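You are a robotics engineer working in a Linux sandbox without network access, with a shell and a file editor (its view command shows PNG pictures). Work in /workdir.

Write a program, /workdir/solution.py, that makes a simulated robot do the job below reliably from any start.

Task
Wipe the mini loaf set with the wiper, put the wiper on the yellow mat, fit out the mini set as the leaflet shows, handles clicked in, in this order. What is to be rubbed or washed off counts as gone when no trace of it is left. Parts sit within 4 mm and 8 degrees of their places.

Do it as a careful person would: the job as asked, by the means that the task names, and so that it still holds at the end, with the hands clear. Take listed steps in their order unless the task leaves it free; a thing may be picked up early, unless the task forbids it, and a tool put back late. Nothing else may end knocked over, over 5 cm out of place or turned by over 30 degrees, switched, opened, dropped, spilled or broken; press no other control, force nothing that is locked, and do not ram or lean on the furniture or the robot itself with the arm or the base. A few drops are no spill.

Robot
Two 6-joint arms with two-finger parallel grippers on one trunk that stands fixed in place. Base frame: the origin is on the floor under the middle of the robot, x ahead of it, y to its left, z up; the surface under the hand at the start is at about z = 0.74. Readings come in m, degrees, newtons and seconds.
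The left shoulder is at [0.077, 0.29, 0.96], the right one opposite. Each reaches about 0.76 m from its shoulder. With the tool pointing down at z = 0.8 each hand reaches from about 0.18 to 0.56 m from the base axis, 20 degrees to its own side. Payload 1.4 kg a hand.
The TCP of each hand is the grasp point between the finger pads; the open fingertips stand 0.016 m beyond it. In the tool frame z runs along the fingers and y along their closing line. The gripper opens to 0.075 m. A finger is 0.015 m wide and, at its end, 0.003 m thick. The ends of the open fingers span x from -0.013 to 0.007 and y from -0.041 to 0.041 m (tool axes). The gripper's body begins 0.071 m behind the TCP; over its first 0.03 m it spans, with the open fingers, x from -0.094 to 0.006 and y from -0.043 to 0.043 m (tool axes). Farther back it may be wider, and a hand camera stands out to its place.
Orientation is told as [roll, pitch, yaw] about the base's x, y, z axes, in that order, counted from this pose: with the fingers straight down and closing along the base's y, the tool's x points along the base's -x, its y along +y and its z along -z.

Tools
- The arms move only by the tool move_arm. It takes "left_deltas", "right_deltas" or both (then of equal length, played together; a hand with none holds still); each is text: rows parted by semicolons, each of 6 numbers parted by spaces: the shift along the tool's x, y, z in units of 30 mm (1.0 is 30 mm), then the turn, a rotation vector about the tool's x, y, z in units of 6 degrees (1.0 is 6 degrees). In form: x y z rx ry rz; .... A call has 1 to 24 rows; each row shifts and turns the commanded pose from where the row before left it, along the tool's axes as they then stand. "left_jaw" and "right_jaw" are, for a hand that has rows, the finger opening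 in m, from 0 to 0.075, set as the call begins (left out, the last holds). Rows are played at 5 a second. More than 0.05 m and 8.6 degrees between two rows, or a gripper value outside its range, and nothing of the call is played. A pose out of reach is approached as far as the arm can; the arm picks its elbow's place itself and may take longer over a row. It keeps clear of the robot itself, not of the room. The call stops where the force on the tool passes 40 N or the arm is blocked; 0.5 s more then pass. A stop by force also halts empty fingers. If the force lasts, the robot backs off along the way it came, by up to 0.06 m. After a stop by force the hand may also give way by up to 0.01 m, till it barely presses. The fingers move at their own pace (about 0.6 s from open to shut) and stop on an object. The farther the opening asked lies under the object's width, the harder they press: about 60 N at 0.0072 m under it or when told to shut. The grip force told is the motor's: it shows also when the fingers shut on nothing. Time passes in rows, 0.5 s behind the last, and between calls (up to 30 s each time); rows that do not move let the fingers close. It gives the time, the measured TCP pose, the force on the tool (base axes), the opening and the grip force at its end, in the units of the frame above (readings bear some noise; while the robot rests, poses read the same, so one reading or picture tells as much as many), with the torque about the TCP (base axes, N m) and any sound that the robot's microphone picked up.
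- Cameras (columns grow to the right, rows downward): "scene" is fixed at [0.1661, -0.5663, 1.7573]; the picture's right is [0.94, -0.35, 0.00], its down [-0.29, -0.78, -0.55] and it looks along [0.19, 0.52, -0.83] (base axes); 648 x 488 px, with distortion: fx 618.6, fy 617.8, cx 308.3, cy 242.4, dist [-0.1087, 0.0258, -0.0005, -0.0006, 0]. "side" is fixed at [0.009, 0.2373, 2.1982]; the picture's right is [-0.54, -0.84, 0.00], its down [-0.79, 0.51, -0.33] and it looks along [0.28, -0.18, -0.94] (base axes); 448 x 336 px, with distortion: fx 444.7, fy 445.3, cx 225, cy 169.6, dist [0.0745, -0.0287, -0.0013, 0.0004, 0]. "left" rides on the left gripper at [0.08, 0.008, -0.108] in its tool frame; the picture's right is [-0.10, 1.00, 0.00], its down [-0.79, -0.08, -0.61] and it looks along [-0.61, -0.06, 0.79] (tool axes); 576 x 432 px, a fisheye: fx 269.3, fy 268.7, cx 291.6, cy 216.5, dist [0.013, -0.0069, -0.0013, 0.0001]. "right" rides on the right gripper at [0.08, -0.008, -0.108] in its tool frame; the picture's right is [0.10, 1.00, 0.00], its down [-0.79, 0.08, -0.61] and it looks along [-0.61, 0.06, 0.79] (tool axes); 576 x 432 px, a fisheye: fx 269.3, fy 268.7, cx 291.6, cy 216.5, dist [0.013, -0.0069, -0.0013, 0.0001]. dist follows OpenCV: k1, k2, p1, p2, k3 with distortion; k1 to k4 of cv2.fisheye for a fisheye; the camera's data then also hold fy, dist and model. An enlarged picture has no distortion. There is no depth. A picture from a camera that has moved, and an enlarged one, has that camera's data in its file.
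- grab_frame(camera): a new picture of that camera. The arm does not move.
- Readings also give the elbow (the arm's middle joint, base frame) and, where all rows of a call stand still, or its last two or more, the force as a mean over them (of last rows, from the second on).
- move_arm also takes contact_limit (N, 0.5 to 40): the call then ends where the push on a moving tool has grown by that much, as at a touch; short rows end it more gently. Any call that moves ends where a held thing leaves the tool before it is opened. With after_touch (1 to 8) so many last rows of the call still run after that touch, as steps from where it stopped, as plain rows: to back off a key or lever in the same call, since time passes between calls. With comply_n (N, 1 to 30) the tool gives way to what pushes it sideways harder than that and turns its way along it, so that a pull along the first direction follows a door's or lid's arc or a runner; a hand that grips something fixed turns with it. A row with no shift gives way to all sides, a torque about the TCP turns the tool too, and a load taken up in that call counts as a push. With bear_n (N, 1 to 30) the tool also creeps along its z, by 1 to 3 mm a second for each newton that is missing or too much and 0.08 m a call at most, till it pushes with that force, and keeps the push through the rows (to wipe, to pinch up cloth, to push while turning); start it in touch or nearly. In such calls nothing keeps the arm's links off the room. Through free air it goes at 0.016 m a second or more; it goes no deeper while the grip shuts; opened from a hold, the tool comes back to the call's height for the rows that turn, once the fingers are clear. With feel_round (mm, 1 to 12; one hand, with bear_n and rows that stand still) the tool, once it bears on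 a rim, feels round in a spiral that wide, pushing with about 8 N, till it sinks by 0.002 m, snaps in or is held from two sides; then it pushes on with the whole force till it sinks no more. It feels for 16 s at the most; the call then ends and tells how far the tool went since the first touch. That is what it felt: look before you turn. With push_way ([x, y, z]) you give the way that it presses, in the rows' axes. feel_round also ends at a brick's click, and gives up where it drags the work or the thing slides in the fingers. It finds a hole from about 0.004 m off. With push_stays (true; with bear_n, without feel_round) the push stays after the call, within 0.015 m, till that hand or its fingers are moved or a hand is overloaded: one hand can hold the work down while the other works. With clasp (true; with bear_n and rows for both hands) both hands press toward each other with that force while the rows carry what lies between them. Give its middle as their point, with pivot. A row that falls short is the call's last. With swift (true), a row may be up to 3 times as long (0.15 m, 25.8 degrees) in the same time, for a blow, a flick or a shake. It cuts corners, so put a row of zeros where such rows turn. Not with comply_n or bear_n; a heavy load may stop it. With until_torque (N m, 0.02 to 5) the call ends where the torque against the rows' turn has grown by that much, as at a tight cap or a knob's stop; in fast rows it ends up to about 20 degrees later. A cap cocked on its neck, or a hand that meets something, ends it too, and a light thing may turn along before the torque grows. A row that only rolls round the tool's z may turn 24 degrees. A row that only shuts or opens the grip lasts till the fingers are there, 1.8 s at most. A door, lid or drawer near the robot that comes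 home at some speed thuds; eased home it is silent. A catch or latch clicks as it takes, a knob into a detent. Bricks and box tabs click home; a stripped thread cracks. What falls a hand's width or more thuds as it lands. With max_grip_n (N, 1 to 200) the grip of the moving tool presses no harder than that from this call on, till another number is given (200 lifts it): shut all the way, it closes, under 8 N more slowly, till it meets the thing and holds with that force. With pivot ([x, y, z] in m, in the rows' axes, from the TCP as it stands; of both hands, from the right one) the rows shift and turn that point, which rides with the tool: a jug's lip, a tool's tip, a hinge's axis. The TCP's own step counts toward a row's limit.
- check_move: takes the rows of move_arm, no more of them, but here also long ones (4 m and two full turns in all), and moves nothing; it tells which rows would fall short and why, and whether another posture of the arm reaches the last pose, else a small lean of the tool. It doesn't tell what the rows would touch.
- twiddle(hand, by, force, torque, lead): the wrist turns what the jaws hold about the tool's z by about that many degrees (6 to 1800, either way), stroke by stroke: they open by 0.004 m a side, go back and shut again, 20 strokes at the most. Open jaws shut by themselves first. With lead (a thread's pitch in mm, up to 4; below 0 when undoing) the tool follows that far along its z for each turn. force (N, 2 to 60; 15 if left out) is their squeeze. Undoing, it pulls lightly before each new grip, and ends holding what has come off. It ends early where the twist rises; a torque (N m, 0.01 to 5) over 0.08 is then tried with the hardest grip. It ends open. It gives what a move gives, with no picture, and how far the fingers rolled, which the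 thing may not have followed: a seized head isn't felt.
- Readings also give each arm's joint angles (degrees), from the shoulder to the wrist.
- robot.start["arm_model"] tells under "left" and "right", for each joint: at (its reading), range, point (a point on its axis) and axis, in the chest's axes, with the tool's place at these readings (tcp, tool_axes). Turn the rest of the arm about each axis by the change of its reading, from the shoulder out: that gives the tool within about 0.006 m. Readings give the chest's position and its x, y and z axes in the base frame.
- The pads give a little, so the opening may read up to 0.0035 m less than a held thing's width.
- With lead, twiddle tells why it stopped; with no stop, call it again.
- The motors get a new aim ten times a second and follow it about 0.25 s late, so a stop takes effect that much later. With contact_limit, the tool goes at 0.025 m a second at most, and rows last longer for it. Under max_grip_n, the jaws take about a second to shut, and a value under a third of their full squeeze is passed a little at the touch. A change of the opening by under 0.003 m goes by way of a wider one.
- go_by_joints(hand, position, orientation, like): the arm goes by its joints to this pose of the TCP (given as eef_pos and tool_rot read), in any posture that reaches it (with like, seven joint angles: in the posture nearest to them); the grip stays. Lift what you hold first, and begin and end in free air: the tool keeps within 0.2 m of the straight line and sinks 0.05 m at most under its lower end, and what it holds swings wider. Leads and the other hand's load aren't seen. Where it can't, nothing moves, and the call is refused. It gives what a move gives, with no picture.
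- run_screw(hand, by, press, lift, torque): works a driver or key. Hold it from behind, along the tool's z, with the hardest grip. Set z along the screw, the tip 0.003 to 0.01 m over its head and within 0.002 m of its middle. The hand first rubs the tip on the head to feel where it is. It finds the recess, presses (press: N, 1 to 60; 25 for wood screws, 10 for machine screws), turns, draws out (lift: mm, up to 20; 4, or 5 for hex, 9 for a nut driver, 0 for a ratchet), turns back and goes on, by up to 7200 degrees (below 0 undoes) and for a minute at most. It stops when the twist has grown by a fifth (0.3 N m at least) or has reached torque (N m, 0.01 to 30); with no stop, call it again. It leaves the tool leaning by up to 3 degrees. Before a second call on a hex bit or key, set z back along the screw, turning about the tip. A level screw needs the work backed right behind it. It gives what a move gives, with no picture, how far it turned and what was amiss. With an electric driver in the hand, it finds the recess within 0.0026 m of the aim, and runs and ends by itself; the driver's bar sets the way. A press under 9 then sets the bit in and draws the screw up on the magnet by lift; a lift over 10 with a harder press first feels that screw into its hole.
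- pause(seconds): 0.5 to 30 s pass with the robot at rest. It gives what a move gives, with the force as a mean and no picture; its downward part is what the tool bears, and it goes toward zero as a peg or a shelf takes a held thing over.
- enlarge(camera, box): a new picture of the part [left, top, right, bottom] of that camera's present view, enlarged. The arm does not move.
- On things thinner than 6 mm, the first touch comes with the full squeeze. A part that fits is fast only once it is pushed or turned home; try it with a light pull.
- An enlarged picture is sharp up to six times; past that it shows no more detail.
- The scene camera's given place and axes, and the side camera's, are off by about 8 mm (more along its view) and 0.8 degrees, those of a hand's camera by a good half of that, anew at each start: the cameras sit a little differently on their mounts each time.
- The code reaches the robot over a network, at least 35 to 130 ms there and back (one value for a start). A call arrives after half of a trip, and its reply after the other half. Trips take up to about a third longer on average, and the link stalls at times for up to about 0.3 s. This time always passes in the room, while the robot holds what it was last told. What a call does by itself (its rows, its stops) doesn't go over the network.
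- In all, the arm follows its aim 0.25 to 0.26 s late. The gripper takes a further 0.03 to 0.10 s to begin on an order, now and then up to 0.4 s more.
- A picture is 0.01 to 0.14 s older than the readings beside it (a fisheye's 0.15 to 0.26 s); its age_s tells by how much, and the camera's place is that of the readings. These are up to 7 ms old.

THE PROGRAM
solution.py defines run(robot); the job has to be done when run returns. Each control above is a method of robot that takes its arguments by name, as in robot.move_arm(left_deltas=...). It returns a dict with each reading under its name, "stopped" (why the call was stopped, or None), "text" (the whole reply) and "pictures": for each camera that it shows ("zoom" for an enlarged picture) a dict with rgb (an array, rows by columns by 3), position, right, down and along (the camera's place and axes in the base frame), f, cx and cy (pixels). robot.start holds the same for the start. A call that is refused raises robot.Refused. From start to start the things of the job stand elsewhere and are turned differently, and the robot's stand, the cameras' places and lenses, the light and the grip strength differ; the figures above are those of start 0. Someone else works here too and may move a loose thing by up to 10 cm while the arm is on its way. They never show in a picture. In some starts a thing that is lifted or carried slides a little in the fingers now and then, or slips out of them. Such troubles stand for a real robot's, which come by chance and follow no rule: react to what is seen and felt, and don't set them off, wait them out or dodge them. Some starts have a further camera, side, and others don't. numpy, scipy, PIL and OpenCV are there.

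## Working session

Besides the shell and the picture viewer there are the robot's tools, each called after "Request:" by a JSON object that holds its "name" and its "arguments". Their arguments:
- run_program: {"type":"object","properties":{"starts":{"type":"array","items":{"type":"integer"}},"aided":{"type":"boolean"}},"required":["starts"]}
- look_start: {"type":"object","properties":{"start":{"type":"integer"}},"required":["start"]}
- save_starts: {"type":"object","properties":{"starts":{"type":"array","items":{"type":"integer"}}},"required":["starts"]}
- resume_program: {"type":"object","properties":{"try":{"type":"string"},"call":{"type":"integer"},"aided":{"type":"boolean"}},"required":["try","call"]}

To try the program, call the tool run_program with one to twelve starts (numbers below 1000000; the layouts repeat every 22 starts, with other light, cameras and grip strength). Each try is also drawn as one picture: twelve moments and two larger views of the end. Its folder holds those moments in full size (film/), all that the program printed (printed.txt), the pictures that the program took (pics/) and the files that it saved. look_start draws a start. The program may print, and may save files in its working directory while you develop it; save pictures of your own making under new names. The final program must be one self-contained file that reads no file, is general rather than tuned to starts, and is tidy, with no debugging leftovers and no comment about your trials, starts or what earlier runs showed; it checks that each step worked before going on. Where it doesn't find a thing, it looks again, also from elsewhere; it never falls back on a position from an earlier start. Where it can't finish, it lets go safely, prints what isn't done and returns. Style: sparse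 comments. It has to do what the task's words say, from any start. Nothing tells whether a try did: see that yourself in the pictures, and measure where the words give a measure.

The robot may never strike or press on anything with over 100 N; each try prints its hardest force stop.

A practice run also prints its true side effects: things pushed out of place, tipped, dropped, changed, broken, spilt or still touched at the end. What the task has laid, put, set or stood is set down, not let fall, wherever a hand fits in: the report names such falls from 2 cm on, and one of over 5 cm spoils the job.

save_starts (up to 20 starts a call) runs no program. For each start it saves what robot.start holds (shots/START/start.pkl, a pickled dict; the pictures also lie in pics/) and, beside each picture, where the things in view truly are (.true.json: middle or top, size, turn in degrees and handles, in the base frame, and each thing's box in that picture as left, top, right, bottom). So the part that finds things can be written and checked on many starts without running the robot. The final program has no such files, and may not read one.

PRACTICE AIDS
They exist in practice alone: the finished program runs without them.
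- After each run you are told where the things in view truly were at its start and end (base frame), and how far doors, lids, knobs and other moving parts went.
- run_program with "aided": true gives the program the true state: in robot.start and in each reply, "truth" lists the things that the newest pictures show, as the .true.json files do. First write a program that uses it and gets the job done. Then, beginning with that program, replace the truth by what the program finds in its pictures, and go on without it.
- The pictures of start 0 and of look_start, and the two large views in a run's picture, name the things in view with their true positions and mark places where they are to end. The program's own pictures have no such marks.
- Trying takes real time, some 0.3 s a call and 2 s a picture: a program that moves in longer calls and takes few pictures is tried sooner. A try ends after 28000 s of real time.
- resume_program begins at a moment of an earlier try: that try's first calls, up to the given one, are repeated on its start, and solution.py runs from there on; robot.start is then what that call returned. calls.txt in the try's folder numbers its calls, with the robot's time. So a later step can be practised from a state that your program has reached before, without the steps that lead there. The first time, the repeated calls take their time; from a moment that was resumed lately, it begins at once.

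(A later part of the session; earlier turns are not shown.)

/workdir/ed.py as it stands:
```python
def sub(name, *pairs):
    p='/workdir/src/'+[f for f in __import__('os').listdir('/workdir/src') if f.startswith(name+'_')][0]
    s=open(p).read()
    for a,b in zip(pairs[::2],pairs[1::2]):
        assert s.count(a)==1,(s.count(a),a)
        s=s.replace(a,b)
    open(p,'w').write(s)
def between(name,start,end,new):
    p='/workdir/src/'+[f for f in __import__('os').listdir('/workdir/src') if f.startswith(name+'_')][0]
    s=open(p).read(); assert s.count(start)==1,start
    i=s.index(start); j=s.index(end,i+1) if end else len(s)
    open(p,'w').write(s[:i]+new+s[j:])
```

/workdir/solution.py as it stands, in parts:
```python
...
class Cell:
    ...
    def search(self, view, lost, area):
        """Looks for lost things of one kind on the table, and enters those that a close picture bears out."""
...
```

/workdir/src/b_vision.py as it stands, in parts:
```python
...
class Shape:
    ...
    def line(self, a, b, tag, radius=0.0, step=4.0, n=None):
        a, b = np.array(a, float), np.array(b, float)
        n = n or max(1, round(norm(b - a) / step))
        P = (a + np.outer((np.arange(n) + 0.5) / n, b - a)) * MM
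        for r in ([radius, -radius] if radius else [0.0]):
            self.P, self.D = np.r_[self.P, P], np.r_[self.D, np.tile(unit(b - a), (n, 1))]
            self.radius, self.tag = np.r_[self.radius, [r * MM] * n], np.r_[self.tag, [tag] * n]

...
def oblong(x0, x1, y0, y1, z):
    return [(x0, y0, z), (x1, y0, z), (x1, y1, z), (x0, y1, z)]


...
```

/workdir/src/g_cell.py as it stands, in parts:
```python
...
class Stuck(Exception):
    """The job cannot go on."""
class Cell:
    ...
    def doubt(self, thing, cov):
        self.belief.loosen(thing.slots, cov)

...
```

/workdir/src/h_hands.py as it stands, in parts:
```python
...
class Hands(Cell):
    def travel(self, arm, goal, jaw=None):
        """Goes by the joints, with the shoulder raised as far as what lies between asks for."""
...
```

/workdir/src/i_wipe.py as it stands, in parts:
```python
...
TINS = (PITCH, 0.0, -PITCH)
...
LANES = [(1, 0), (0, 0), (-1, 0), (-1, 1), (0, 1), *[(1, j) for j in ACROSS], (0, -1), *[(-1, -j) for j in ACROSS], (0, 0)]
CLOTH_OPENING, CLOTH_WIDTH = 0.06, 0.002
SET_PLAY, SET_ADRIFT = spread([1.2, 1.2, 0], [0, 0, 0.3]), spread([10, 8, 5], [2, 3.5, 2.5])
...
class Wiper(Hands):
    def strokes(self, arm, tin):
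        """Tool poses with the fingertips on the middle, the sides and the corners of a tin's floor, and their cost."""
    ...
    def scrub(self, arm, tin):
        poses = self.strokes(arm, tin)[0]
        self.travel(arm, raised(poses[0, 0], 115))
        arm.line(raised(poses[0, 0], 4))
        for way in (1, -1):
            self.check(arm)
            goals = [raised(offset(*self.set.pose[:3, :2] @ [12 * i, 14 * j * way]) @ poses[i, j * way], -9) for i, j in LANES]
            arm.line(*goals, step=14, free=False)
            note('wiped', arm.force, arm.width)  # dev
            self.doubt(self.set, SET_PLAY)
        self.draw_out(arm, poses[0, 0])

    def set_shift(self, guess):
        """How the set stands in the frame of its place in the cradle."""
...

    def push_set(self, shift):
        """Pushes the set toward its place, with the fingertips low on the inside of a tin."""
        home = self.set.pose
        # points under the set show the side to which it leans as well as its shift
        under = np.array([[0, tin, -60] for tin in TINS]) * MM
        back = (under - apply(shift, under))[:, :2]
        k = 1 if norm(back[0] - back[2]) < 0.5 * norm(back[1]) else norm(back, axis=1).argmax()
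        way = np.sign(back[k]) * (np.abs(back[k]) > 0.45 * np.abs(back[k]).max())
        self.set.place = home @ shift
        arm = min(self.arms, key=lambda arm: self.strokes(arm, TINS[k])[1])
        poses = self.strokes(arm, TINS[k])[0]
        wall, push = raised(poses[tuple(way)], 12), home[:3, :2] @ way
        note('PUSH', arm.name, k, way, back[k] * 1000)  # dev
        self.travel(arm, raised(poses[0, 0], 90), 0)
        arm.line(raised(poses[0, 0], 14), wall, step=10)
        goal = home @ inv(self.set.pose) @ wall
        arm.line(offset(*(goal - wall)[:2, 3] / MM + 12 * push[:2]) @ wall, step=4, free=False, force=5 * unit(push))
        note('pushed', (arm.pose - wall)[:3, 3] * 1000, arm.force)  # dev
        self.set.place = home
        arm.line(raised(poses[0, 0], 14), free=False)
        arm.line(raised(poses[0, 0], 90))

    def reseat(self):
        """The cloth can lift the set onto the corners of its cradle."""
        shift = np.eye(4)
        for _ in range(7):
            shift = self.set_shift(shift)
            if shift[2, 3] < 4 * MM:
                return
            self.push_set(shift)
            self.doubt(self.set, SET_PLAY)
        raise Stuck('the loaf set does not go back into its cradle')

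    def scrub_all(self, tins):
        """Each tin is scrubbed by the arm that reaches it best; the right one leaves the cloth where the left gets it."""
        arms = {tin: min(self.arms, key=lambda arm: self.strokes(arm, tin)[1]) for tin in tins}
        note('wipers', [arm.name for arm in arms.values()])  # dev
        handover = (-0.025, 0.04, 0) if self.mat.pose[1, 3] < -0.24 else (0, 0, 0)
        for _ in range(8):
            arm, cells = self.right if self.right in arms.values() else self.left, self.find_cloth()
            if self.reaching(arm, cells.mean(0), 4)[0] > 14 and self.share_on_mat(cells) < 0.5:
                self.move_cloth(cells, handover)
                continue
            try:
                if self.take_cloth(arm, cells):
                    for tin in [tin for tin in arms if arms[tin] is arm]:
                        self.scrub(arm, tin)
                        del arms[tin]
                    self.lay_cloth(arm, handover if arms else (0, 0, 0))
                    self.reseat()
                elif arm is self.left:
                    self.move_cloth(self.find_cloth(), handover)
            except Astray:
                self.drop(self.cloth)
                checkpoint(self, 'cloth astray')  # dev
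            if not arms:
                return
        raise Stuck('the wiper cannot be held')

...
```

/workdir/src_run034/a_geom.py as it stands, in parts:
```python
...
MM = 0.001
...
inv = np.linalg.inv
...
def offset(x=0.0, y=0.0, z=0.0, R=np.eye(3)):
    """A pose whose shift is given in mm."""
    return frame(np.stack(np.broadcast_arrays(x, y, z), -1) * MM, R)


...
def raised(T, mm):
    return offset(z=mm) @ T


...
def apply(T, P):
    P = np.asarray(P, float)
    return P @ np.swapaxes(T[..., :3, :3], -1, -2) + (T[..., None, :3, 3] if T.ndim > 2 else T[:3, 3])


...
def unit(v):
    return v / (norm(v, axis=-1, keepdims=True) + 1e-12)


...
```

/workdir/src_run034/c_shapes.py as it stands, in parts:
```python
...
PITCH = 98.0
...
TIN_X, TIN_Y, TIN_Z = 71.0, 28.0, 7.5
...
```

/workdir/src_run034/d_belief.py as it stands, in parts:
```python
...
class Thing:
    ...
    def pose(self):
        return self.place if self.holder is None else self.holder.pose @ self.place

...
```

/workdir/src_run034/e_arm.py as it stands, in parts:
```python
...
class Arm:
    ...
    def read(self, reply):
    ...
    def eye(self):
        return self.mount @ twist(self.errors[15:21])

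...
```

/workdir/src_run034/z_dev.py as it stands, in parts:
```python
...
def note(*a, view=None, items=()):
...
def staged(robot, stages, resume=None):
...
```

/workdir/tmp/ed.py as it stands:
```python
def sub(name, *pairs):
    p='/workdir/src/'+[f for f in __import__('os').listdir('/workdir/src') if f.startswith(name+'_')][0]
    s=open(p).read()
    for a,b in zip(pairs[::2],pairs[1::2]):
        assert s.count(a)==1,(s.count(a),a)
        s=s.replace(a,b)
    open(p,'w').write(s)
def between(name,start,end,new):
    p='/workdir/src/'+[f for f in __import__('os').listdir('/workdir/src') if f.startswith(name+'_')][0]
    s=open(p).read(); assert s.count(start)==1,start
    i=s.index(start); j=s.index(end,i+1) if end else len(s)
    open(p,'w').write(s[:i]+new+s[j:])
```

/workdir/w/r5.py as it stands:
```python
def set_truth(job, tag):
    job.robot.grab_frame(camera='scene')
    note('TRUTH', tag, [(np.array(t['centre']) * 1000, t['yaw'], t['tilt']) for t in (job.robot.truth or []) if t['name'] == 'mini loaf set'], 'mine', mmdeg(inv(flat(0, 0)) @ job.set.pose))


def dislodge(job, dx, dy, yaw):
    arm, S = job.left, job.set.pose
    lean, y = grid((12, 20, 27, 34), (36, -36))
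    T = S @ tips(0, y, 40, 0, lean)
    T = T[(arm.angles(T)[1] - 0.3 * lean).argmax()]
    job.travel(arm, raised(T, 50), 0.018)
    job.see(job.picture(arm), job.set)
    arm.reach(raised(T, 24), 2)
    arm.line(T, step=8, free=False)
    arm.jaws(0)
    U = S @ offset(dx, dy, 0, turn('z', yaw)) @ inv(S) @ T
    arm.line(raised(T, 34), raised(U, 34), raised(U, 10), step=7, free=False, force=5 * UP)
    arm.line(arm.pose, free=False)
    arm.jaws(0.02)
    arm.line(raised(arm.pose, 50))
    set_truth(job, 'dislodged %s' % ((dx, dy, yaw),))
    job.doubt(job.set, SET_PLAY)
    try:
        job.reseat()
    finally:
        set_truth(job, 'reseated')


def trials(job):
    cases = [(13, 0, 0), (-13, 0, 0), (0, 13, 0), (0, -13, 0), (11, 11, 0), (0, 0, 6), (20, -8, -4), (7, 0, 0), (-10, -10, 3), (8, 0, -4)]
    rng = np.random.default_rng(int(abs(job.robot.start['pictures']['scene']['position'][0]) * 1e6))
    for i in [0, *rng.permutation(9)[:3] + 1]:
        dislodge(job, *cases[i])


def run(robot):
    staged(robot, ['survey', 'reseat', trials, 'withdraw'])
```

```bash
cd /workdir && cp old/final_034.py solution.py; for d in runs/038_*; do echo == $d; grep -E "SHIFT|PUSH|pushed|TRUTH|FAILED|TEXT|Error" $d/log.txt | cut -c1-150 | sed 's/array//; s/  */ /g'; done
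```

```text
== runs/038_start0
33 52s SHIFT right 0.58 741 [ 0.34 0.02 -0.85 -0.04 -0.31 -0.3 ] [v033_35]
45 75s TRUTH dislodged (13, 0, 0) [(([557., 8., 778.]), -91.0, 4)] mine [541.07 7.55 -0.19 -0.07 0.05 -0.31]
48 78s SHIFT left 0.54 655 [19.16 -2.17 6.17 0.09 -4.6 -0.19] [v048_37]
48 78s PUSH left 1 [-1. 0.] [-23.97 2.09]
51 86s pushed [-27.13 0.92 -1.67] [ 7.2 0.2 -0.7]
56 92s SHIFT left 0.53 687 [-0.53 -0.82 0.46 -0.02 -0.52 0.41] [v056_38]
57 92s TRUTH reseated [(([538., 9., 772.]), -90.0, 0)] mine [541.07 7.55 -0.19 -0.07 0.05 -0.31]
68 106s TRUTH dislodged (20, -8, -4) [(([563., 3., 779.]), -94.0, 5)] mine [539.7 6.95 -0.18 -0.07 0.05 -0.33]
71 109s SHIFT left 0.54 643 [27.23 -6.86 7.66 -0.37 -5.19 -3.86] [v071_40]
71 109s PUSH left 1 [-1. 0.] [-32.64 7.43]
74 117s pushed [-35.25 -0.18 -2.16] [ 8.1 -0.3 -1.4]
79 124s SHIFT left 0.52 670 [ 0.5 -0.15 0.84 0.08 -0.42 0.36] [v079_41]
80 124s TRUTH reseated [(([538., 9., 772.]), -90.0, 0)] mine [539.7 6.95 -0.18 -0.07 0.05 -0.33]
91 137s TRUTH dislodged (-10, -10, 3) [(([534., -1., 782.]), -87.0, 0)] mine [539.41 6.91 -0.18 -0.06 0.05 0.04]
94 140s SHIFT left 0.49 662 [ -3.68 -10.5 10.02 -0.17 -0.35 2.88] [v094_43]
94 140s PUSH left 0 [1. 1.] [ 8.22 10.8 ]
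97 148s pushed [23.24 23.55 6.96] [-7.8 -3.2 2.6]
102 155s SHIFT left 0.53 669 [ 3.82 2.9 0.42 0.04 -0.34 0.14] [v102_44]
103 155s TRUTH reseated [(([542., 12., 772.]), -90.0, 0)] mine [539.41 6.91 -0.18 -0.06 0.05 0.04]
114 168s TRUTH dislodged (-13, 0, 0) [(([539., 15., 778.]), -89.0, 2)] mine [541.65 9.03 -0.18 -0.06 0.04 0.16]
117 170s SHIFT left 0.52 669 [-1.85 4.77 5.71 2.18 0.13 0.89] [v117_46]
117 170s PUSH left 1 [ 0. -1.] [ 2. -7.05]
120 177s pushed [ -1.43 -20.26 1.94] [-2.8 7.6 0. ]
125 182s SHIFT left 0.53 680 [-1.3 -3.68 0.51 0.03 -0.28 -0.1 ] [v125_47]
126 182s TRUTH reseated [(([539., 8., 772.]), -90.0, 0)] mine [541.65 9.03 -0.18 -0.06 0.04 0.16]
== runs/038_start12
32 57s SHIFT left 0.56 707 [ 1.12 0.22 -1.54 -0.1 -0.05 0.17] [v032_35]
43 70s TRUTH dislodged (13, 0, 0) [(([565., 150., 782.]), -91.0, 0)] mine [541.67 164.4 0.02 -0.01 0.04 0.5 ]
46 73s SHIFT left 0.58 685 [26.38 -9.97 8.99 -0.36 0.19 -1.38] [v046_37]
46 73s PUSH left 1 [-1. 0.] [-26.18 10.34]
49 82s pushed [-38.14 3.9 0.71] [ 7.8 -3. 0. ]
54 88s SHIFT left 0.56 707 [-0.37 -9.2 5.13 -2.35 -0.01 -0.24] [v054_38]
54 88s PUSH left 1 [0. 1.] [ 0.36 11.66]
57 95s pushed [-0.85 24.18 -0.09] [ 2.8 -5.9 0.9]
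62 101s SHIFT left 0.56 707 [-0.49 2.79 -0.94 -0.08 -0.02 -0.06] [v062_39]
63 101s TRUTH reseated [(([539., 162., 772.]), -90.0, 0)] mine [541.67 164.4 0.02 -0.01 0.04 0.5 ]
74 114s TRUTH dislodged (11, 11, 0) [(([561., 161., 778.]), -91.0, 4)] mine [540.31 166.03 0.02 -0.02 0.05 0.71]
77 117s SHIFT left 0.58 679 [25.36 -0.49 5.11 -0.15 -4.52 -0.85] [v077_41]
77 117s PUSH left 1 [-1. 0.] [-30.09 0.69]
80 126s pushed [-32.28 0.03 -1.37] [ 7.7 0.2 -1.8]
85 133s SHIFT left 0.57 707 [ 0.79 -0.22 -0.59 -0.19 -0.12 -0.26] [v085_42]
86 133s TRUTH reseated [(([539., 161., 772.]), -90.0, 0)] mine [540.31 166.03 0.02 -0.02 0.05 0.71]
98 147s TRUTH dislodged (-10, -10, 3) [(([537., 136., 778.]), -87.0, 2)] mine [540.07 166.09 0.02 -0.02 0.05 0.72]
101 150s SHIFT left 0.56 699 [ 0.57 -26.62 4.69 -2.68 -0.38 2.69] [v101_44]
101 150s PUSH left 1 [-0. 1.] [-1.04 29.41]
104 158s pushed [ 8.31 26.08 1.38] [ 2.4 -9.4 -0.6]
109 163s SHIFT left 0.60 663 [ 17.79 -13.33 4.63 -2.82 -0.48 12.15] [v109_45]
109 163s PUSH left 2 [-1. 0.] [-39.2 13.9]
112 173s pushed [-31.29 12.05 5.11] [ 9.5 -1.7 -0.5]
117 180s SHIFT left 0.58 699 [ 10.79 -16.99 5.51 -1.89 -1.48 10.55] [v117_46]
117 180s PUSH left 2 [-1. 1.] [-30.41 17.1 ]
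120 190s pushed [-29.25 10.96 4.8 ] [ 6.4 -9.8 0.2]
125 197s SHIFT left 0.58 700 [ 10.32 -17.93 5.46 -2.72 -0.38 10.11] [v125_47]
125 197s PUSH left 2 [-1. 1.] [-28.15 19.09]
128 207s pushed [-41.9 9.72 4.69] [ 3.2 -11.9 0.1]
133 214s SHIFT left 0.53 697 [ -4.38 -27.18 5.96 -2.69 0.56 3.13] [v133_48]
133 214s PUSH left 1 [0. 1.] [ 4.88 30.01]
136 221s pushed [ 9.84 27.41 1.65] [ 2.3 -9.8 1. ]
141 227s SHIFT left 0.58 653 [ 13.49 -13.55 4.42 -2.81 -0.54 12.71] [v141_49]
141 227s PUSH left 2 [-1. 0.] [-35.9 13.89]
144 237s pushed [-28.33 12.18 6.02] [10.7 -3.4 -1.9]
149 243s SHIFT left 0.58 680 [ 8.48 -16.65 5.8 -1.91 -1.57 11.71] [v149_50]
149 243s PUSH left 2 [-1. 1.] [-30.14 16.38]
152 253s pushed [-27.86 10.64 2.7 ] [ 6.4 -10.5 -1.8]
155 257s TRUTH reseated [(([545., 146., 778.]), -79.0, 2)] mine [540.07 166.09 0.02 -0.02 0.05 0.72]
155 257s FAILED <function trials at 0x7f5b9335fce0> Stuck('the loaf set does not go back into its cradle')
== runs/038_start17
30 52s SHIFT right 0.58 763 [ 0.57 0.52 -0.48 -0.11 -0.44 -0.14] [v030_35]
42 76s TRUTH dislodged (13, 0, 0) [(([559., 10., 778.]), -90.0, 4)] mine [540.5 6.35 0.16 -0.04 0.02 -0.02]
45 78s SHIFT left 0.56 651 [20.41 -1.36 5.64 -0.28 -4.63 0.28] [v045_37]
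45 78s PUSH left 1 [-1. 0.] [-25.26 1.63]
48 87s pushed [-29.94 1.24 -1.48] [ 7.4 -0.9 -0.3]
53 93s SHIFT left 0.56 667 [-1.94 -0.55 0.31 -0.23 -0.18 -0.03] [v053_38]
54 93s TRUTH reseated [(([539., 11., 772.]), -90.0, 0)] mine [540.5 6.35 0.16 -0.04 0.02 -0.02]
66 108s TRUTH dislodged (20, -8, -4) [(([563., 5., 779.]), -93.0, 5)] mine [538.77 5.7 0.16 -0.03 0.03 0. ]
69 111s SHIFT left 0.58 654 [26.12 -6.08 6.59 -0.68 -4.93 -3.37] [v069_40]
69 111s PUSH left 1 [-1. 0.] [-31.25 6.94]
72 120s pushed [-34.73 0.87 -2.37] [ 8.7 -2.2 -1.1]
77 127s SHIFT left 0.56 662 [ 0.22 0.33 0.26 -0.22 -0.18 -0.06] [v077_41]
78 127s TRUTH reseated [(([539., 11., 772.]), -90.0, 0)] mine [538.77 5.7 0.16 -0.03 0.03 0. ]
86 137s TEXT ['stopped in row 11 (left hand): the held thing left the tool; the commanded pose is now the measured one']
90 141s TRUTH dislodged (8, 0, -4) [(([543., 9., 777.]), -91.0, 4)] mine [538.41 5.66 0.17 -0.03 0.03 -0.01]
94 144s SHIFT left 0.56 667 [ 6.64 -1.52 5.11 -0.21 -4.09 -0.52] [v094_43]
94 144s PUSH left 1 [-1. 0.] [-10.92 1.76]
97 152s pushed [-12.7 -0.97 0.32] [ 9.9 -2.4 -0.5]
102 159s SHIFT left 0.56 673 [ 0.56 -0.01 0.21 -0.2 -0.15 -0.04] [v102_44]
103 159s TRUTH reseated [(([538., 11., 772.]), -90.0, 0)] mine [538.41 5.66 0.17 -0.03 0.03 -0.01]
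114 172s TRUTH dislodged (0, 13, 0) [(([549., 24., 782.]), -90.0, 0)] mine [538.36 5.49 0.17 -0.03 0.03 0.07]
117 175s SHIFT left 0.57 646 [10.05 12.96 9.53 -0.29 0.19 0.04] [v117_46]
117 175s PUSH left 1 [-1. -1.] [ -9.86 -12.66]
120 184s pushed [-30.07 -27.61 0.69] [4.7 3. 0.3]
125 190s SHIFT left 0.55 626 [-17.14 8.23 5.16 1.92 -0.25 9.95] [v125_47]
125 190s PUSH left 0 [ 1. -0.] [33.99 -8.72]
128 200s pushed [ 50.56 -10.28 7.58] [-10.6 2.4 2.3]
133 207s SHIFT left 0.56 671 [ 4.07 19.76 4.99 2.11 -0.21 -0.41] [v133_48]
133 207s PUSH left 1 [-0. -1.] [ -4.3 -21.97]
136 216s pushed [ -3.02 -34.99 7.07] [-5.6 9.1 1.9]
141 221s SHIFT left 0.56 669 [ 1.71 -2.83 0.45 -0.18 -0.23 -0.11] [v141_49]
142 221s TRUTH reseated [(([540., 8., 772.]), -90.0, 0)] mine [538.36 5.49 0.17 -0.03 0.03 0.07]
== runs/038_start3
31 58s SHIFT left 0.56 675 [ 0.1 -0.67 -0.51 -0.09 -0.05 0.23] [v031_35]
42 71s TRUTH dislodged (13, 0, 0) [(([558., 61., 778.]), -90.0, 4)] mine [538.86 55.74 0.11 -0.04 0.06 -0.28]
45 73s SHIFT left 0.56 660 [20.22 -0.14 5.19 -0.18 -4.43 0.25] [v045_37]
45 73s PUSH left 1 [-1. 0.] [-24.86 0.31]
48 82s pushed [-28.63 0.39 -0.69] [ 8.3 -0.2 -0.9]
53 88s SHIFT left 0.60 771 [-0.98 1.07 0.17 0.02 -0.3 0.02] [v053_38]
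54 88s TRUTH reseated [(([538., 62., 772.]), -90.0, 0)] mine [538.86 55.74 0.11 -0.04 0.06 -0.28]
66 102s TRUTH dislodged (0, 0, 6) [(([549., 65., 782.]), -84.0, 0)] mine [537.32 56.52 0.12 -0.04 0.07 -0.19]
69 105s SHIFT left 0.54 686 [10.75 3.66 9.73 -0.09 0.13 6.06] [v069_40]
69 105s PUSH right 2 [-1. -0.] [-20.97 -4.11]
74 123s pushed [-34.44 0.73 -3.28] [ 7.3 0.4 -0.4]
79 129s SHIFT right 0.59 741 [ 0.06 -0.83 5.23 0.16 3.59 0.16] [v079_41]
79 129s PUSH left 1 [1. 0.] [3.7 0.67]
83 146s pushed [14.49 0.23 8.24] [-8.7 1.7 2.2]
88 152s SHIFT left 0.61 770 [ 3.55 -2.77 0.37 -0.03 -0.36 -0.03] [v088_42]
89 152s TRUTH reseated [(([542., 59., 772.]), -90.0, 0)] mine [537.32 56.52 0.12 -0.04 0.07 -0.19]
96 162s TEXT ['stopped in row 12 (left hand): the held thing left the tool; the commanded pose is now the measured one']
100 165s TRUTH dislodged (-13, 0, 0) [(([547., 61., 777.]), -90.0, 4)] mine [539.68 54.15 0.12 -0.04 0.07 -0.13]
104 168s SHIFT left 0.56 670 [ 8.19 1.99 4.99 -0.1 -4.26 -0.28] [v104_44]
104 168s PUSH left 1 [-1. -0.] [-12.64 -1.88]
107 176s pushed [-16.62 0.72 -1.67] [10.7 -2.1 -2.3]
112 182s SHIFT left 0.55 679 [-2.01 2.22 0.13 -0.07 -0.2 -0.04] [v112_45]
113 182s TRUTH reseated [(([538., 61., 772.]), -90.0, 0)] mine [539.68 54.15 0.12 -0.04 0.07 -0.13]
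124 194s TRUTH dislodged (8, 0, -4) [(([559., 61., 782.]), -93.0, 0)] mine [537.55 56.14 0.12 -0.03 0.07 -0.17]
127 197s SHIFT left 0.56 681 [19.58 -0.26 9.58 -0.29 0.03 -3.32] [v127_47]
127 197s PUSH left 0 [-1. 0.] [-25.22 0.73]
130 206s pushed [-35.46 -4.62 2.79] [ 6.2 -0.4 0.7]
135 213s SHIFT left 0.55 683 [ 6.14 -0.6 5.07 -0.19 -4.36 1.95] [v135_48]
135 213s PUSH right 2 [-1. 0.] [-14.02 0.67]
139 230s pushed [-17.84 1.14 0.09] [8.8 1.1 1.3]
144 236s SHIFT right 0.58 739 [ 1.24 -0.9 0.38 0.08 -0.37 -0.32] [v144_49]
145 236s TRUTH reseated [(([538., 58., 772.]), -90.0, 0)] mine [537.55 56.14 0.12 -0.03 0.07 -0.17]
== runs/038_start7
32 58s SHIFT left 0.59 768 [ 1.42 -1.61 -0.64 -0.28 -0.46 0.1 ] [v032_36]
43 72s TRUTH dislodged (13, 0, 0) [(([562., 58., 778.]), -90.0, 5)] mine [535.45 59.26 0.02 0.05 0.11 0.27]
46 75s SHIFT left 0.60 754 [24.99 -3.17 5.25 -0.11 -4.9 0.06] [v046_38]
46 75s PUSH left 1 [-1. 0.] [-30.11 3.28]
49 83s pushed [-32.4 1.32 -2.22] [ 7.8 -1.2 0.5]
54 90s SHIFT left 0.60 771 [-1.02 -3.48 -0.27 -0.28 -0.37 -0.07] [v054_39]
55 90s TRUTH reseated [(([538., 58., 772.]), -90.0, 0)] mine [535.45 59.26 0.02 0.05 0.11 0.27]
68 105s TRUTH dislodged (20, -8, -4) [(([567., 55., 779.]), -94.0, 5)] mine [534.1 57.69 0.02 0.05 0.11 0.29]
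71 107s SHIFT left 0.61 745 [31.63 -4.28 6.91 -0.68 -5.45 -3.87] [v071_41]
71 107s PUSH left 1 [-1. 0.] [-37.3 5.18]
74 117s pushed [-39.84 1.69 -3.12] [ 7.8 -1. -0.5]
79 124s SHIFT left 0.59 770 [ 0.53 -0.54 -0.54 -0.25 -0.45 -0.03] [v079_42]
80 124s TRUTH reseated [(([538., 59., 772.]), -90.0, 0)] mine [534.1 57.69 0.02 0.05 0.11 0.29]
91 137s TRUTH dislodged (-13, 0, 0) [(([537., 63., 778.]), -89.0, 2)] mine [533.64 57.95 0.03 0.04 0.12 0.26]
94 140s SHIFT left 0.61 741 [-0.79 4.51 5.14 2.02 0.24 1.55] [v094_44]
94 140s PUSH left 0 [ 1. -1.] [ 3.72 -6.52]
97 148s pushed [ 16.78 -17.18 8.08] [-7.2 4.9 0.7]
102 154s SHIFT left 0.59 770 [ 3.7 -1.29 -0.82 -0.12 -0.29 0.1 ] [v102_45]
103 154s TRUTH reseated [(([542., 58., 772.]), -90.0, 0)] mine [533.64 57.95 0.03 0.04 0.12 0.26]
114 168s TRUTH dislodged (0, 0, 6) [(([546., 55., 782.]), -84.0, 0)] mine [535.8 57.51 0.03 0.04 0.13 0.33]
117 170s SHIFT left 0.61 741 [ 6.69 -3.53 9.46 -0.16 -0.19 6.54] [v117_47]
117 170s PUSH right 2 [-1. 0.] [-18.06 3.05]
122 189s pushed [-64.42 3.85 -3.28] [2.5 0.8 0.7]
129 205s SHIFT left 0.34 675 [-19.65 -19.02 4.89 -0.67 5.26 -5.41] [v129_48]
133 217s SHIFT right 0.55 589 [-28.75 -18.4 7.8 -0.77 3.75 -9.07] [v133_49]
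133 217s PUSH right 2 [1. 0.] [48.11 17.67]
136 227s pushed [31.81 11.19 5.12] [-12.3 -3.4 2. ]
142 243s SHIFT left 0.60 645 [-18.35 -14.99 6.77 -0.72 3.95 -5.32] [v142_50]
142 243s PUSH right 2 [1. 1.] [31.54 15.12]
146 261s pushed [38.66 38.04 17.2 ] [-9.2 -4.5 3. ]
152 276s SHIFT left 0.62 744 [ 2.2 3.69 -0.52 -0.28 -0.29 -0.04] [v152_51]
153 276s TRUTH reseated [(([542., 62., 772.]), -90.0, 0)] mine [535.8 57.51 0.03 0.04 0.13 0.33]
== runs/038_start98
32 60s SHIFT left 0.60 743 [ 0.75 0.19 -0.56 -0.21 -0.24 0.17] [v032_35]
40 70s TEXT ['stopped in row 8 (left hand): the held thing left the tool; the commanded pose is now the measured one']
44 74s TRUTH dislodged (13, 0, 0) [(([542., 58., 772.]), -90.0, 0)] mine [541.83 61.77 0.15 -0.05 0.05 0.04]
48 77s SHIFT left 0.60 764 [ 1.64 -3.22 -0.94 -0.18 -0.32 0.06] [v048_37]
49 77s TRUTH reseated [(([542., 58., 772.]), -90.0, 0)] mine [541.83 61.77 0.15 -0.05 0.05 0.04]
60 91s TRUTH dislodged (8, 0, -4) [(([557., 61., 782.]), -94.0, 0)] mine [542.82 60.52 0.16 -0.04 0.06 0.11]
63 94s SHIFT left 0.58 720 [16.18 2.1 8.58 -0.02 -0.28 -3.91] [v063_39]
63 94s PUSH left 0 [-1. -0.] [-23.15 -1.84]
66 103s pushed [-34.99 -6.17 1.95] [ 7.6 -0.6 0.1]
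71 111s SHIFT left 0.58 760 [ 2.13 1.41 4.87 -0.03 -4.01 1.27] [v071_40]
71 111s PUSH right 2 [-1. -0.] [-8.49 -1.45]
76 129s pushed [-11.12 -0.63 -1.53] [ 6.9 0.6 -0.6]
83 145s SHIFT left 0.60 770 [-1.39 -0.15 -0.98 -0.06 -0.38 0.1 ] [v083_41]
84 145s TRUTH reseated [(([539., 58., 772.]), -90.0, 0)] mine [542.82 60.52 0.16 -0.04 0.06 0.11]
96 160s TRUTH dislodged (-13, 0, 0) [(([534., 60., 777.]), -90.0, 4)] mine [540.55 60.43 0.17 -0.04 0.07 0.13]
99 162s SHIFT left 0.59 749 [-6.21 0.81 3.98 -0.22 3.74 -0.04] [v099_43]
100 162s TRUTH reseated [(([534., 60., 777.]), -90.0, 4)] mine [540.55 60.43 0.17 -0.04 0.07 0.13]
111 177s TRUTH dislodged (20, -8, -4) [(([560., 54., 779.]), -95.0, 5)] mine [540.55 60.43 0.17 -0.04 0.07 0.13]
114 180s SHIFT left 0.61 731 [25.24 -5.79 6.05 -0.69 -5.48 -5.51] [v114_45]
114 180s PUSH left 0 [-1. 0.] [-40.39 7.26]
117 189s pushed [-42.1 0.45 -1. ] [ 9.6 -0.2 -2.7]
122 197s SHIFT left 0.60 767 [ 1.01 -1.25 -0.71 -0.17 -0.62 -0. ] [v122_46]
123 197s TRUTH reseated [(([538., 58., 772.]), -90.0, 0)] mine [540.55 60.43 0.17 -0.04 0.07 0.13]
```

```bash
cd /workdir && cat > tmp/e.py <<'E'
from ed import *
between('i', '    def push_set(self, shift):', '    def scrub_all(self, tins):', '''    def push_set(self, shift):
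        """Pushes the set toward its place, with the fingertips low on the inside of a tin."""
        # points under the set show the side to which it leans as well as its shift
        home, under = self.set.pose, np.array([[0, tin, -60] for tin in TINS]) * MM
        x, y, _ = (under - apply(shift, under)).T / MM
        if abs(y[1]) > np.abs(x).max():
            k = 0 if y[1] > 0 else 2
            i, j = np.sign(x[k]) * (abs(x[k]) > 3), np.sign(y[1])
        else:
            k = 1 if np.ptp(x) < 0.5 * abs(x[1]) else np.abs(x).argmax()
            i, j = np.sign(x[k]), 0
        self.set.place = home @ shift
        arm = min(self.arms, key=lambda arm: self.strokes(arm, TINS[k])[1])
        poses = self.strokes(arm, TINS[k])[0]
        wall, beyond = raised(poses[i, j], 12), home[:3, :2] @ (PAST_WALL * [i, j])
        goal = offset(*(home @ inv(self.set.pose) @ wall - wall)[:2, 3] / MM + beyond[:2]) @ wall
        note('PUSH', arm.name, k, i, j, x, y[1].round(1))  # dev
        self.travel(arm, raised(poses[0, 0], 90), 0)
        self.set.place = home
        arm.line(raised(poses[0, 0], 14), wall, step=10)
        for newtons in (0, 2, 4, 6):
            arm.line(goal, step=4, free=False, force=newtons * unit(beyond))
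            if (goal - arm.pose)[:3, 3] @ unit(beyond) < 2 * MM:
                break
        note('pushed', newtons, (arm.pose - goal)[:3, 3] * 1000, arm.force)  # dev
        arm.line(raised(poses[0, 0], 14), free=False)
        arm.line(raised(poses[0, 0], 90))
        self.doubt(self.set, SET_PLAY)

    def reseat(self):
        """Wiping can leave the set on top of the corners of its cradle."""
        shift, feet = np.eye(4), np.array(oblong(-TIN_X, TIN_X, -PITCH - TIN_Y, PITCH + TIN_Y, 0)) * MM
        for _ in range(8):
            shift = self.set_shift(shift)
            if apply(shift, feet)[:, 2].max() < 5.5 * MM:
                return
            self.push_set(shift)
        raise Stuck('the loaf set does not go back into its cradle')

''')
sub('i', '''CLOTH_OPENING, CLOTH_WIDTH''', '''PAST_WALL = np.array([12, 14])
CLOTH_OPENING, CLOTH_WIDTH''', '''            goals = [raised(offset(*self.set.pose[:3, :2] @ [12 * i, 14 * j * way]) @ poses[i, j * way], -9) for i, j in LANES]
''', '''            goals = [raised(offset(*self.set.pose[:3, :2] @ (PAST_WALL * [i, j * way])) @ poses[i, j * way], -9)
                     for i, j in LANES]
''')
E
./py tmp/e.py; grep -n "def scrub_all" src/i_wipe.py; sed -i 's/for i in \[0, \*rng.permutation(9)\[:3\] + 1\]/for i in rng.permutation(10)[:7]/; s/cases = \[(13, 0, 0), (-13, 0, 0), (0, 13, 0), (0, -13, 0), (11, 11, 0), (0, 0, 6), (20, -8, -4), (7, 0, 0), (-10, -10, 3), (8, 0, -4)\]/cases = [(8, 0, 0), (-20, 0, 0), (-8, 16, 0), (-8, -16, 0), (6, 11, 0), (-8, 0, 6), (14, -8, -4), (0, 0, 0), (-14, -12, 3), (0, 0, -4)]/' w/r5.py; ./mk w/r5.py
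```

```text
188:    def scrub_all(self, tins):
2396 solution.py
```

Request:
{"name": "run_program", "arguments": {"starts": [12,7,17,98], "aided": true}}

```text
start 12: the program ran to its end; ended at 378 s after 253 calls; force stops 0; side effects: none; picture: runs/039_start12/film.png
truly, at the start (base frame, m): wiper middle [0.384, -0.116, 0.751]; mini loaf set middle [0.54, 0.16, 0.772], turned -90.0 degrees; yellow mat top [0.385, -0.118, 0.744], turned -90.0 degrees; pierced false floor middle [0.36, 0.242, 0.752], turned 89.0 degrees; tin divider middle [0.522, -0.074, 0.764], turned -90.0 degrees; mini sliding lid middle [0.341, 0.451, 0.755], turned 172.0 degrees; pierced false floor middle [0.365, 0.122, 0.752], turned 72.0 degrees; tin divider middle [0.56, -0.074, 0.764], turned -90.0 degrees; mini sliding lid middle [0.46, 0.429, 0.755], turned -177.0 degrees; pierced false floor middle [0.356, 0.02, 0.752], turned 95.0 degrees; tin divider middle [0.598, -0.074, 0.764], turned -90.0 degrees; mini sliding lid middle [0.64, 0.457, 0.755], turned 70.0 degrees; carrying handle middle [0.56, -0.144, 0.778], turned -90.0 degrees; carrying handle middle [0.56, -0.186, 0.778], turned -90.0 degrees; red spacer middle [0.325, -0.465, 0.752], turned 180.0 degrees; short silver post middle [0.37, -0.525, 0.771], turned 180.0 degrees
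truly, at the end (base frame, m): wiper middle [0.384, -0.116, 0.751]; mini loaf set middle [0.539, 0.136, 0.778], turned -87.0 degrees; yellow mat top [0.385, -0.118, 0.744], turned -90.0 degrees; pierced false floor middle [0.36, 0.242, 0.752], turned 89.0 degrees; tin divider middle [0.522, -0.074, 0.764], turned -90.0 degrees; mini sliding lid middle [0.341, 0.451, 0.755], turned 172.0 degrees; pierced false floor middle [0.365, 0.122, 0.752], turned 72.0 degrees; tin divider middle [0.56, -0.074, 0.764], turned -90.0 degrees; mini sliding lid middle [0.46, 0.429, 0.755], turned -177.0 degrees; pierced false floor middle [0.356, 0.02, 0.752], turned 95.0 degrees; tin divider middle [0.598, -0.074, 0.764], turned -90.0 degrees; mini sliding lid middle [0.64, 0.457, 0.755], turned 70.0 degrees; carrying handle middle [0.56, -0.144, 0.778], turned -90.0 degrees; carrying handle middle [0.56, -0.186, 0.778], turned -90.0 degrees; red spacer middle [0.325, -0.465, 0.752], turned 180.0 degrees; short silver post middle [0.37, -0.525, 0.771], turned 180.0 degrees
END withdraw

start 7: the program ran to its end; ended at 358 s after 237 calls; force stops 0; side effects: none; picture: runs/039_start7/film.png
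truly, at the start (base frame, m): wiper middle [0.384, -0.216, 0.751]; mini loaf set middle [0.54, 0.06, 0.772], turned -90.0 degrees; yellow mat top [0.385, -0.218, 0.744], turned -90.0 degrees; pierced false floor middle [0.338, 0.139, 0.752], turned 95.0 degrees; tin divider middle [0.522, -0.174, 0.764], turned -90.0 degrees; mini sliding lid middle [0.325, 0.337, 0.755], turned 174.0 degrees; pierced false floor middle [0.35, 0.053, 0.752], turned -95.0 degrees; tin divider middle [0.56, -0.174, 0.764], turned -90.0 degrees; mini sliding lid middle [0.451, 0.324, 0.755], turned -172.0 degrees; pierced false floor middle [0.349, -0.036, 0.752], turned -90.0 degrees; tin divider middle [0.598, -0.174, 0.764], turned -90.0 degrees; mini sliding lid middle [0.588, 0.353, 0.755], turned -179.0 degrees; carrying handle middle [0.56, -0.244, 0.778], turned -90.0 degrees; carrying handle middle [0.56, -0.286, 0.778], turned -90.0 degrees; red spacer middle [0.325, -0.565, 0.752], turned 180.0 degrees; five-hole plate middle [0.385, -0.435, 0.748], turned -65.0 degrees
truly, at the end (base frame, m): wiper middle [0.384, -0.216, 0.751]; mini loaf set middle [0.54, 0.058, 0.772], turned -90.0 degrees; yellow mat top [0.385, -0.218, 0.744], turned -90.0 degrees; pierced false floor middle [0.338, 0.139, 0.752], turned 95.0 degrees; tin divider middle [0.522, -0.174, 0.764], turned -90.0 degrees; mini sliding lid middle [0.325, 0.337, 0.755], turned 174.0 degrees; pierced false floor middle [0.35, 0.053, 0.752], turned -95.0 degrees; tin divider middle [0.56, -0.174, 0.764], turned -90.0 degrees; mini sliding lid middle [0.451, 0.324, 0.755], turned -172.0 degrees; pierced false floor middle [0.349, -0.036, 0.752], turned -90.0 degrees; tin divider middle [0.598, -0.174,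 0.764], turned -90.0 degrees; mini sliding lid middle [0.588, 0.353, 0.755], turned -179.0 degrees; carrying handle middle [0.56, -0.244, 0.778], turned -90.0 degrees; carrying handle middle [0.56, -0.286, 0.778], turned -90.0 degrees; red spacer middle [0.325, -0.565, 0.752], turned 180.0 degrees; short silver post middle [0.37, -0.625, 0.771], turned 180.0 degrees
END withdraw

start 17: the program ran to its end; ended at 334 s after 215 calls; force stops 0; side effects: none; picture: runs/039_start17/film.png
truly, at the start (base frame, m): wiper middle [0.384, -0.266, 0.751]; mini loaf set middle [0.54, 0.01, 0.772], turned -90.0 degrees; yellow mat top [0.385, -0.268, 0.744], turned -90.0 degrees; pierced false floor middle [0.344, 0.094, 0.752], turned -78.0 degrees; tin divider middle [0.522, -0.224, 0.764], turned -90.0 degrees; mini sliding lid middle [0.33, 0.267, 0.755], turned -8.0 degrees; pierced false floor middle [0.358, 0.01, 0.752], turned -91.0 degrees; tin divider middle [0.56, -0.224, 0.764], turned -90.0 degrees; mini sliding lid middle [0.448, 0.298, 0.755], turned 179.0 degrees; pierced false floor middle [0.351, -0.123, 0.754], turned -56.0 degrees; tin divider middle [0.598, -0.224, 0.764], turned -90.0 degrees; mini sliding lid middle [0.558, 0.276, 0.755], turned -176.0 degrees; carrying handle middle [0.56, -0.294, 0.778], turned -90.0 degrees; carrying handle middle [0.56, -0.336, 0.778], turned -90.0 degrees; red spacer middle [0.325, -0.615, 0.752], turned 180.0 degrees; five-hole plate middle [0.385, -0.485, 0.748], turned -65.0 degrees
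truly, at the end (base frame, m): wiper middle [0.384, -0.266, 0.751]; mini loaf set middle [0.541, 0.008, 0.772], turned -90.0 degrees; yellow mat top [0.385, -0.268, 0.744], turned -90.0 degrees; pierced false floor middle [0.344, 0.094, 0.752], turned -78.0 degrees; tin divider middle [0.522, -0.224, 0.764], turned -90.0 degrees; mini sliding lid middle [0.33, 0.267, 0.755], turned -8.0 degrees; pierced false floor middle [0.358, 0.01, 0.752], turned -91.0 degrees; tin divider middle [0.56, -0.224, 0.764], turned -90.0 degrees; mini sliding lid middle [0.448, 0.298, 0.755], turned 179.0 degrees; pierced false floor middle [0.351, -0.123, 0.754], turned -56.0 degrees; tin divider middle [0.598, -0.224, 0.764], turned -90.0 degrees; mini sliding lid middle [0.558, 0.276, 0.755], turned -176.0 degrees; carrying handle middle [0.56, -0.294, 0.778], turned -90.0 degrees; carrying handle middle [0.56, -0.336, 0.778], turned -90.0 degrees; red spacer middle [0.325, -0.615, 0.752], turned 180.0 degrees; five-hole plate middle [0.385, -0.485, 0.748], turned -65.0 degrees
END withdraw

start 98: the program ran to its end; ended at 438 s after 270 calls; force stops 0; side effects: none; picture: runs/039_start98/film.png
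truly, at the start (base frame, m): wiper middle [0.384, -0.216, 0.751]; mini loaf set middle [0.54, 0.06, 0.772], turned -90.0 degrees; yellow mat top [0.385, -0.218, 0.744], turned -90.0 degrees; pierced false floor middle [0.362, 0.168, 0.752], turned -87.0 degrees; tin divider middle [0.522, -0.174, 0.764], turned -90.0 degrees; mini sliding lid middle [0.33, 0.353, 0.755], turned 176.0 degrees; pierced false floor middle [0.359, 0.077, 0.752], turned -79.0 degrees; tin divider middle [0.56, -0.174, 0.764], turned -90.0 degrees; mini sliding lid middle [0.448, 0.325, 0.755], turned -174.0 degrees; pierced false floor middle [0.346, -0.026, 0.752], turned -85.0 degrees; tin divider middle [0.598, -0.174, 0.764], turned -90.0 degrees; mini sliding lid middle [0.564, 0.34, 0.755], turned -175.0 degrees; carrying handle middle [0.56, -0.244, 0.778], turned -90.0 degrees; carrying handle middle [0.56, -0.286, 0.778], turned -90.0 degrees; red spacer middle [0.325, -0.565, 0.752], turned 180.0 degrees; five-hole plate middle [0.385, -0.435, 0.748], turned -65.0 degrees
truly, at the end (base frame, m): wiper middle [0.384, -0.216, 0.751]; mini loaf set middle [0.541, 0.058, 0.772], turned -90.0 degrees; yellow mat top [0.385, -0.218, 0.744], turned -90.0 degrees; pierced false floor middle [0.362, 0.168, 0.752], turned -87.0 degrees; tin divider middle [0.522, -0.174, 0.764], turned -90.0 degrees; mini sliding lid middle [0.33, 0.353, 0.755], turned 176.0 degrees; pierced false floor middle [0.359, 0.077, 0.752], turned -79.0 degrees; tin divider middle [0.56, -0.174, 0.764], turned -90.0 degrees; mini sliding lid middle [0.448, 0.325, 0.755], turned -174.0 degrees; pierced false floor middle [0.346, -0.026, 0.752], turned -85.0 degrees; tin divider middle [0.598, -0.174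, 0.764], turned -90.0 degrees; mini sliding lid middle [0.564, 0.34, 0.755], turned -175.0 degrees; carrying handle middle [0.56, -0.244, 0.778], turned -90.0 degrees; carrying handle middle [0.56, -0.286, 0.778], turned -90.0 degrees; red spacer middle [0.325, -0.565, 0.752], turned 180.0 degrees; short silver post middle [0.37, -0.625, 0.771], turned 180.0 degrees
END withdraw
```

```bash
cd /workdir && cp old/final_034.py solution.py; cat > w/rs.py <<'E'
import sys,glob,re
for d in sorted(glob.glob('/workdir/runs/%03d_*'%int(sys.argv[1]))):
    print('==',d[-11:]); row=''
    for l in open(d+'/log.txt'):
        if 'TRUTH' in l:
            m=re.search(r'array\(\[(.*?)\]\), (\S+), (\d+)',l); t=' '.join(m.group(1).replace('.','').replace(',',' ').split())+' %s t%s'%(m.group(2)[:-2],m.group(3)) if m else '?'
            if 'dislodged' in l: row='['+t+']'
            else: print(row,'-> ['+t+']')
        elif 'PUSH' in l: p=l.split(); row+=' %s%s(%d,%d)'%(p[3][0],p[4],float(p[5]),float(p[6]))
        elif 'pushed' in l: row+=l.split()[3]+'N'
        elif 'FAILED' in l or 'Error' in l: print(l.strip()[:160])
E
./py w/rs.py 39
```

```text
== 039_start12
[554 151 782 -91 t0] l1(-1,0)2N l0(0,1)2N -> [539 162 772 -90 t0]
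[553 149 782 -95 t0] l0(-1,0)6N l0(0,1)2N -> [539 162 772 -90 t0]
[539 136 777 -91 t2] l0(-1,1)6N -> [539 161 772 -90 t0]
[521 157 782 -91 t0] l1(1,0)2N -> [542 160 772 -90 t0]
[536 136 778 -88 t2] l0(1,1)6N l0(1,1)6N l0(1,1)6N l0(1,1)6N l0(1,1)6N l0(1,1)6N l0(1,1)6N l0(1,1)6N -> [539 136 778 -87 t3]
252 373s FAILED <function trials at 0x7f79fee1fce0> Stuck('the loaf set does not go back into its cradle')
== 039_start17
[524 8 778 -89 t4] l1(1,0)6N -> [542 8 772 -90 t0]
[543 14 782 -85 t0] r2(-1,0)2N r2(0,-1)6N -> [539 8 772 -90 t0]
[546 5 778 -93 t4] l0(-1,0)6N -> [538 8 772 -90 t0]
[530 -6 782 -87 t0] l0(1,1)2N -> [541 10 772 -90 t0]
[555 8 777 -90 t4] l1(-1,0)6N -> [538 9 772 -90 t0]
[540 11 772 -91 t0] -> [540 11 772 -91 t0]
[541 27 777 -90 t2] r2(0,-1)6N -> [541 8 772 -90 t0]
== /039_start7
[559 69 782 -90 t0] l1(-1,0)6N r2(0,-1)6N -> [539 58 772 -90 t0]
[559 58 778 -90 t4] l1(-1,0)6N -> [538 58 772 -90 t0]
[559 55 779 -95 t5] l0(-1,0)6N -> [538 58 772 -90 t0]
[533 43 782 -86 t0] l0(1,1)2N -> [541 62 772 -90 t0]
[550 59 777 -89 t4] l1(-1,0)2N -> [538 58 772 -90 t0]
[541 45 777 -89 t2] l0(0,1)2N -> [540 62 772 -90 t0]
[544 63 778 -93 t2] l0(-1,0)6N r2(0,-1)2N -> [540 58 772 -90 t0]
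== 039_start98
[532 47 782 -87 t0] l0(1,0)2N l0(0,1)2N -> [541 62 772 -90 t0]
[556 59 777 -90 t4] l1(-1,0)4N -> [538 59 772 -90 t0]
[541 64 782 -85 t0] r2(-1,0)6N l0(1,0)2N r2(-1,-1)6N -> [538 58 772 -90 t0]
[557 55 778 -95 t5] l0(-1,0)6N -> [538 58 772 -90 t0]
[536 42 782 -90 t0] l0(0,1)2N l1(1,0)6N -> [542 60 772 -90 t0]
[545 62 778 -93 t2] l0(-1,0)2N r2(0,-1)6N -> [541 58 772 -90 t0]
[529 59 777 -89 t4] l1(1,0)6N -> [541 58 772 -90 t0]
```

```bash
cd /workdir && cat > tmp/e.py <<'E'
from ed import *
sub('i', '''    def push_set(self, shift):''', '''    def push_set(self, shift, diagonally):''',
'''            i, j = np.sign(x[k]) * (abs(x[k]) > 3), np.sign(y[1])
''', '''            i = np.sign(x[k]) * (abs(x[k]) > 3)
            j = np.sign(y[1]) * (diagonally or not i)
''', '''        for _ in range(8):
            shift = self.set_shift(shift)''', '''        for attempt in range(9):
            shift = self.set_shift(shift)''', '''            self.push_set(shift)''', '''            self.push_set(shift, attempt % 2 == 0)''')
E
./py tmp/e.py; python3 - <<'E'
import glob,re,numpy as np
S=[]
for f in glob.glob('/workdir/runs/0[23]*/log.txt'):
    L=open(f).read().split('\n')
    for side in ('left','right'):
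        s=[float(re.search(r' s (\S+)',L[i+2]).group(1)) for i,l in enumerate(L[:-3]) if ' fingers '+side in L[i+1] and ' w loaf set' in L[i+2]]
        if len(s)>2: S.append((round(np.median(s),2),min(s),f[14:25]))
S.sort(); print(len(S),S[:8])
E
ls runs/039_start12/*.pkl runs/039_start98/*.pkl; python3 - <<'E'
s=open('/workdir/w/r5.py').read()
head=s[:s.index('def dislodge')]
open('/workdir/w/r6.py','w').write(head+'''def run(robot):
    staged(robot, ['reseat', lambda job: set_truth(job, 'reseated')], '039_start12/ck252.pkl')
''')
open('/workdir/w/r7.py','w').write(head+'''def adopt(job):
    for arm in job.arms:
        arm.q = None
        arm.read(job.robot.start)
        arm.command, arm.meant, arm.bias, arm.adrift, arm.parked = arm.reading, arm.q, np.zeros(6), True, True
    for _ in range(6):
        job.doubt(job.set, SET_PLAY)
    set_truth(job, 'dislodged')


def run(robot):
    staged(robot, [adopt, 'reseat', 'withdraw', lambda job: set_truth(job, 'reseated')], '039_start98/ck29.pkl')
''')
E
./mk w/r6.py
```

```text
58 [(np.float64(0.51), 0.47, '033_start75'), (np.float64(0.51), 0.5, '021_start38'), (np.float64(0.51), 0.5, '032_start57'), (np.float64(0.51), 0.51, '033_start71'), (np.float64(0.52), 0.49, '032_start61'), (np.float64(0.52), 0.5, '032_start65'), (np.float64(0.52), 0.5, '033_start74'), (np.float64(0.52), 0.51, '032_start61')]
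runs/039_start12/ck252.pkl
runs/039_start12/ck253.pkl
runs/039_start12/ck27.pkl
runs/039_start12/ck32.pkl
runs/039_start12/moves.pkl
runs/039_start98/ck269.pkl
runs/039_start98/ck27.pkl
runs/039_start98/ck270.pkl
runs/039_start98/ck32.pkl
runs/039_start98/moves.pkl
2367 solution.py
```

Request:
{"name": "resume_program", "arguments": {"try": "039_start12", "call": 252, "aided": true}}

```text
start 12: the program ran to its end; ended at 425 s after 34 calls; force stops 0; side effects: none; picture: runs/040_start12/film.png
truly, at the start (base frame, m): wiper middle [0.384, -0.116, 0.751]; mini loaf set middle [0.54, 0.16, 0.772], turned -90.0 degrees; yellow mat top [0.385, -0.118, 0.744], turned -90.0 degrees; pierced false floor middle [0.36, 0.242, 0.752], turned 89.0 degrees; tin divider middle [0.522, -0.074, 0.764], turned -90.0 degrees; mini sliding lid middle [0.341, 0.451, 0.755], turned 172.0 degrees; pierced false floor middle [0.365, 0.122, 0.752], turned 72.0 degrees; tin divider middle [0.56, -0.074, 0.764], turned -90.0 degrees; mini sliding lid middle [0.46, 0.429, 0.755], turned -177.0 degrees; pierced false floor middle [0.356, 0.02, 0.752], turned 95.0 degrees; tin divider middle [0.598, -0.074, 0.764], turned -90.0 degrees; mini sliding lid middle [0.64, 0.457, 0.755], turned 70.0 degrees; carrying handle middle [0.56, -0.144, 0.778], turned -90.0 degrees; carrying handle middle [0.56, -0.186, 0.778], turned -90.0 degrees; red spacer middle [0.325, -0.465, 0.752], turned 180.0 degrees; short silver post middle [0.37, -0.525, 0.771], turned 180.0 degrees
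truly, at the end (base frame, m): wiper middle [0.384, -0.116, 0.751]; mini loaf set middle [0.539, 0.162, 0.772], turned -90.0 degrees; yellow mat top [0.385, -0.118, 0.744], turned -90.0 degrees; pierced false floor middle [0.36, 0.242, 0.752], turned 89.0 degrees; tin divider middle [0.522, -0.074, 0.764], turned -90.0 degrees; mini sliding lid middle [0.341, 0.451, 0.755], turned 172.0 degrees; pierced false floor middle [0.365, 0.122, 0.752], turned 72.0 degrees; tin divider middle [0.56, -0.074, 0.764], turned -90.0 degrees; mini sliding lid middle [0.46, 0.429, 0.755], turned -177.0 degrees; pierced false floor middle [0.356, 0.02, 0.752], turned 95.0 degrees; tin divider middle [0.598, -0.074, 0.764], turned -90.0 degrees; mini sliding lid middle [0.64, 0.457, 0.755], turned 70.0 degrees; carrying handle middle [0.56, -0.144, 0.778], turned -90.0 degrees; carrying handle middle [0.56, -0.186, 0.778], turned -90.0 degrees; leaflet middle [0.747, 0.16, 0.873], turned -90.0 degrees; red spacer middle [0.325, -0.465, 0.752], turned 180.0 degrees
END <function run.<locals>.<lambda> at 0x7f818f83ba60>
```

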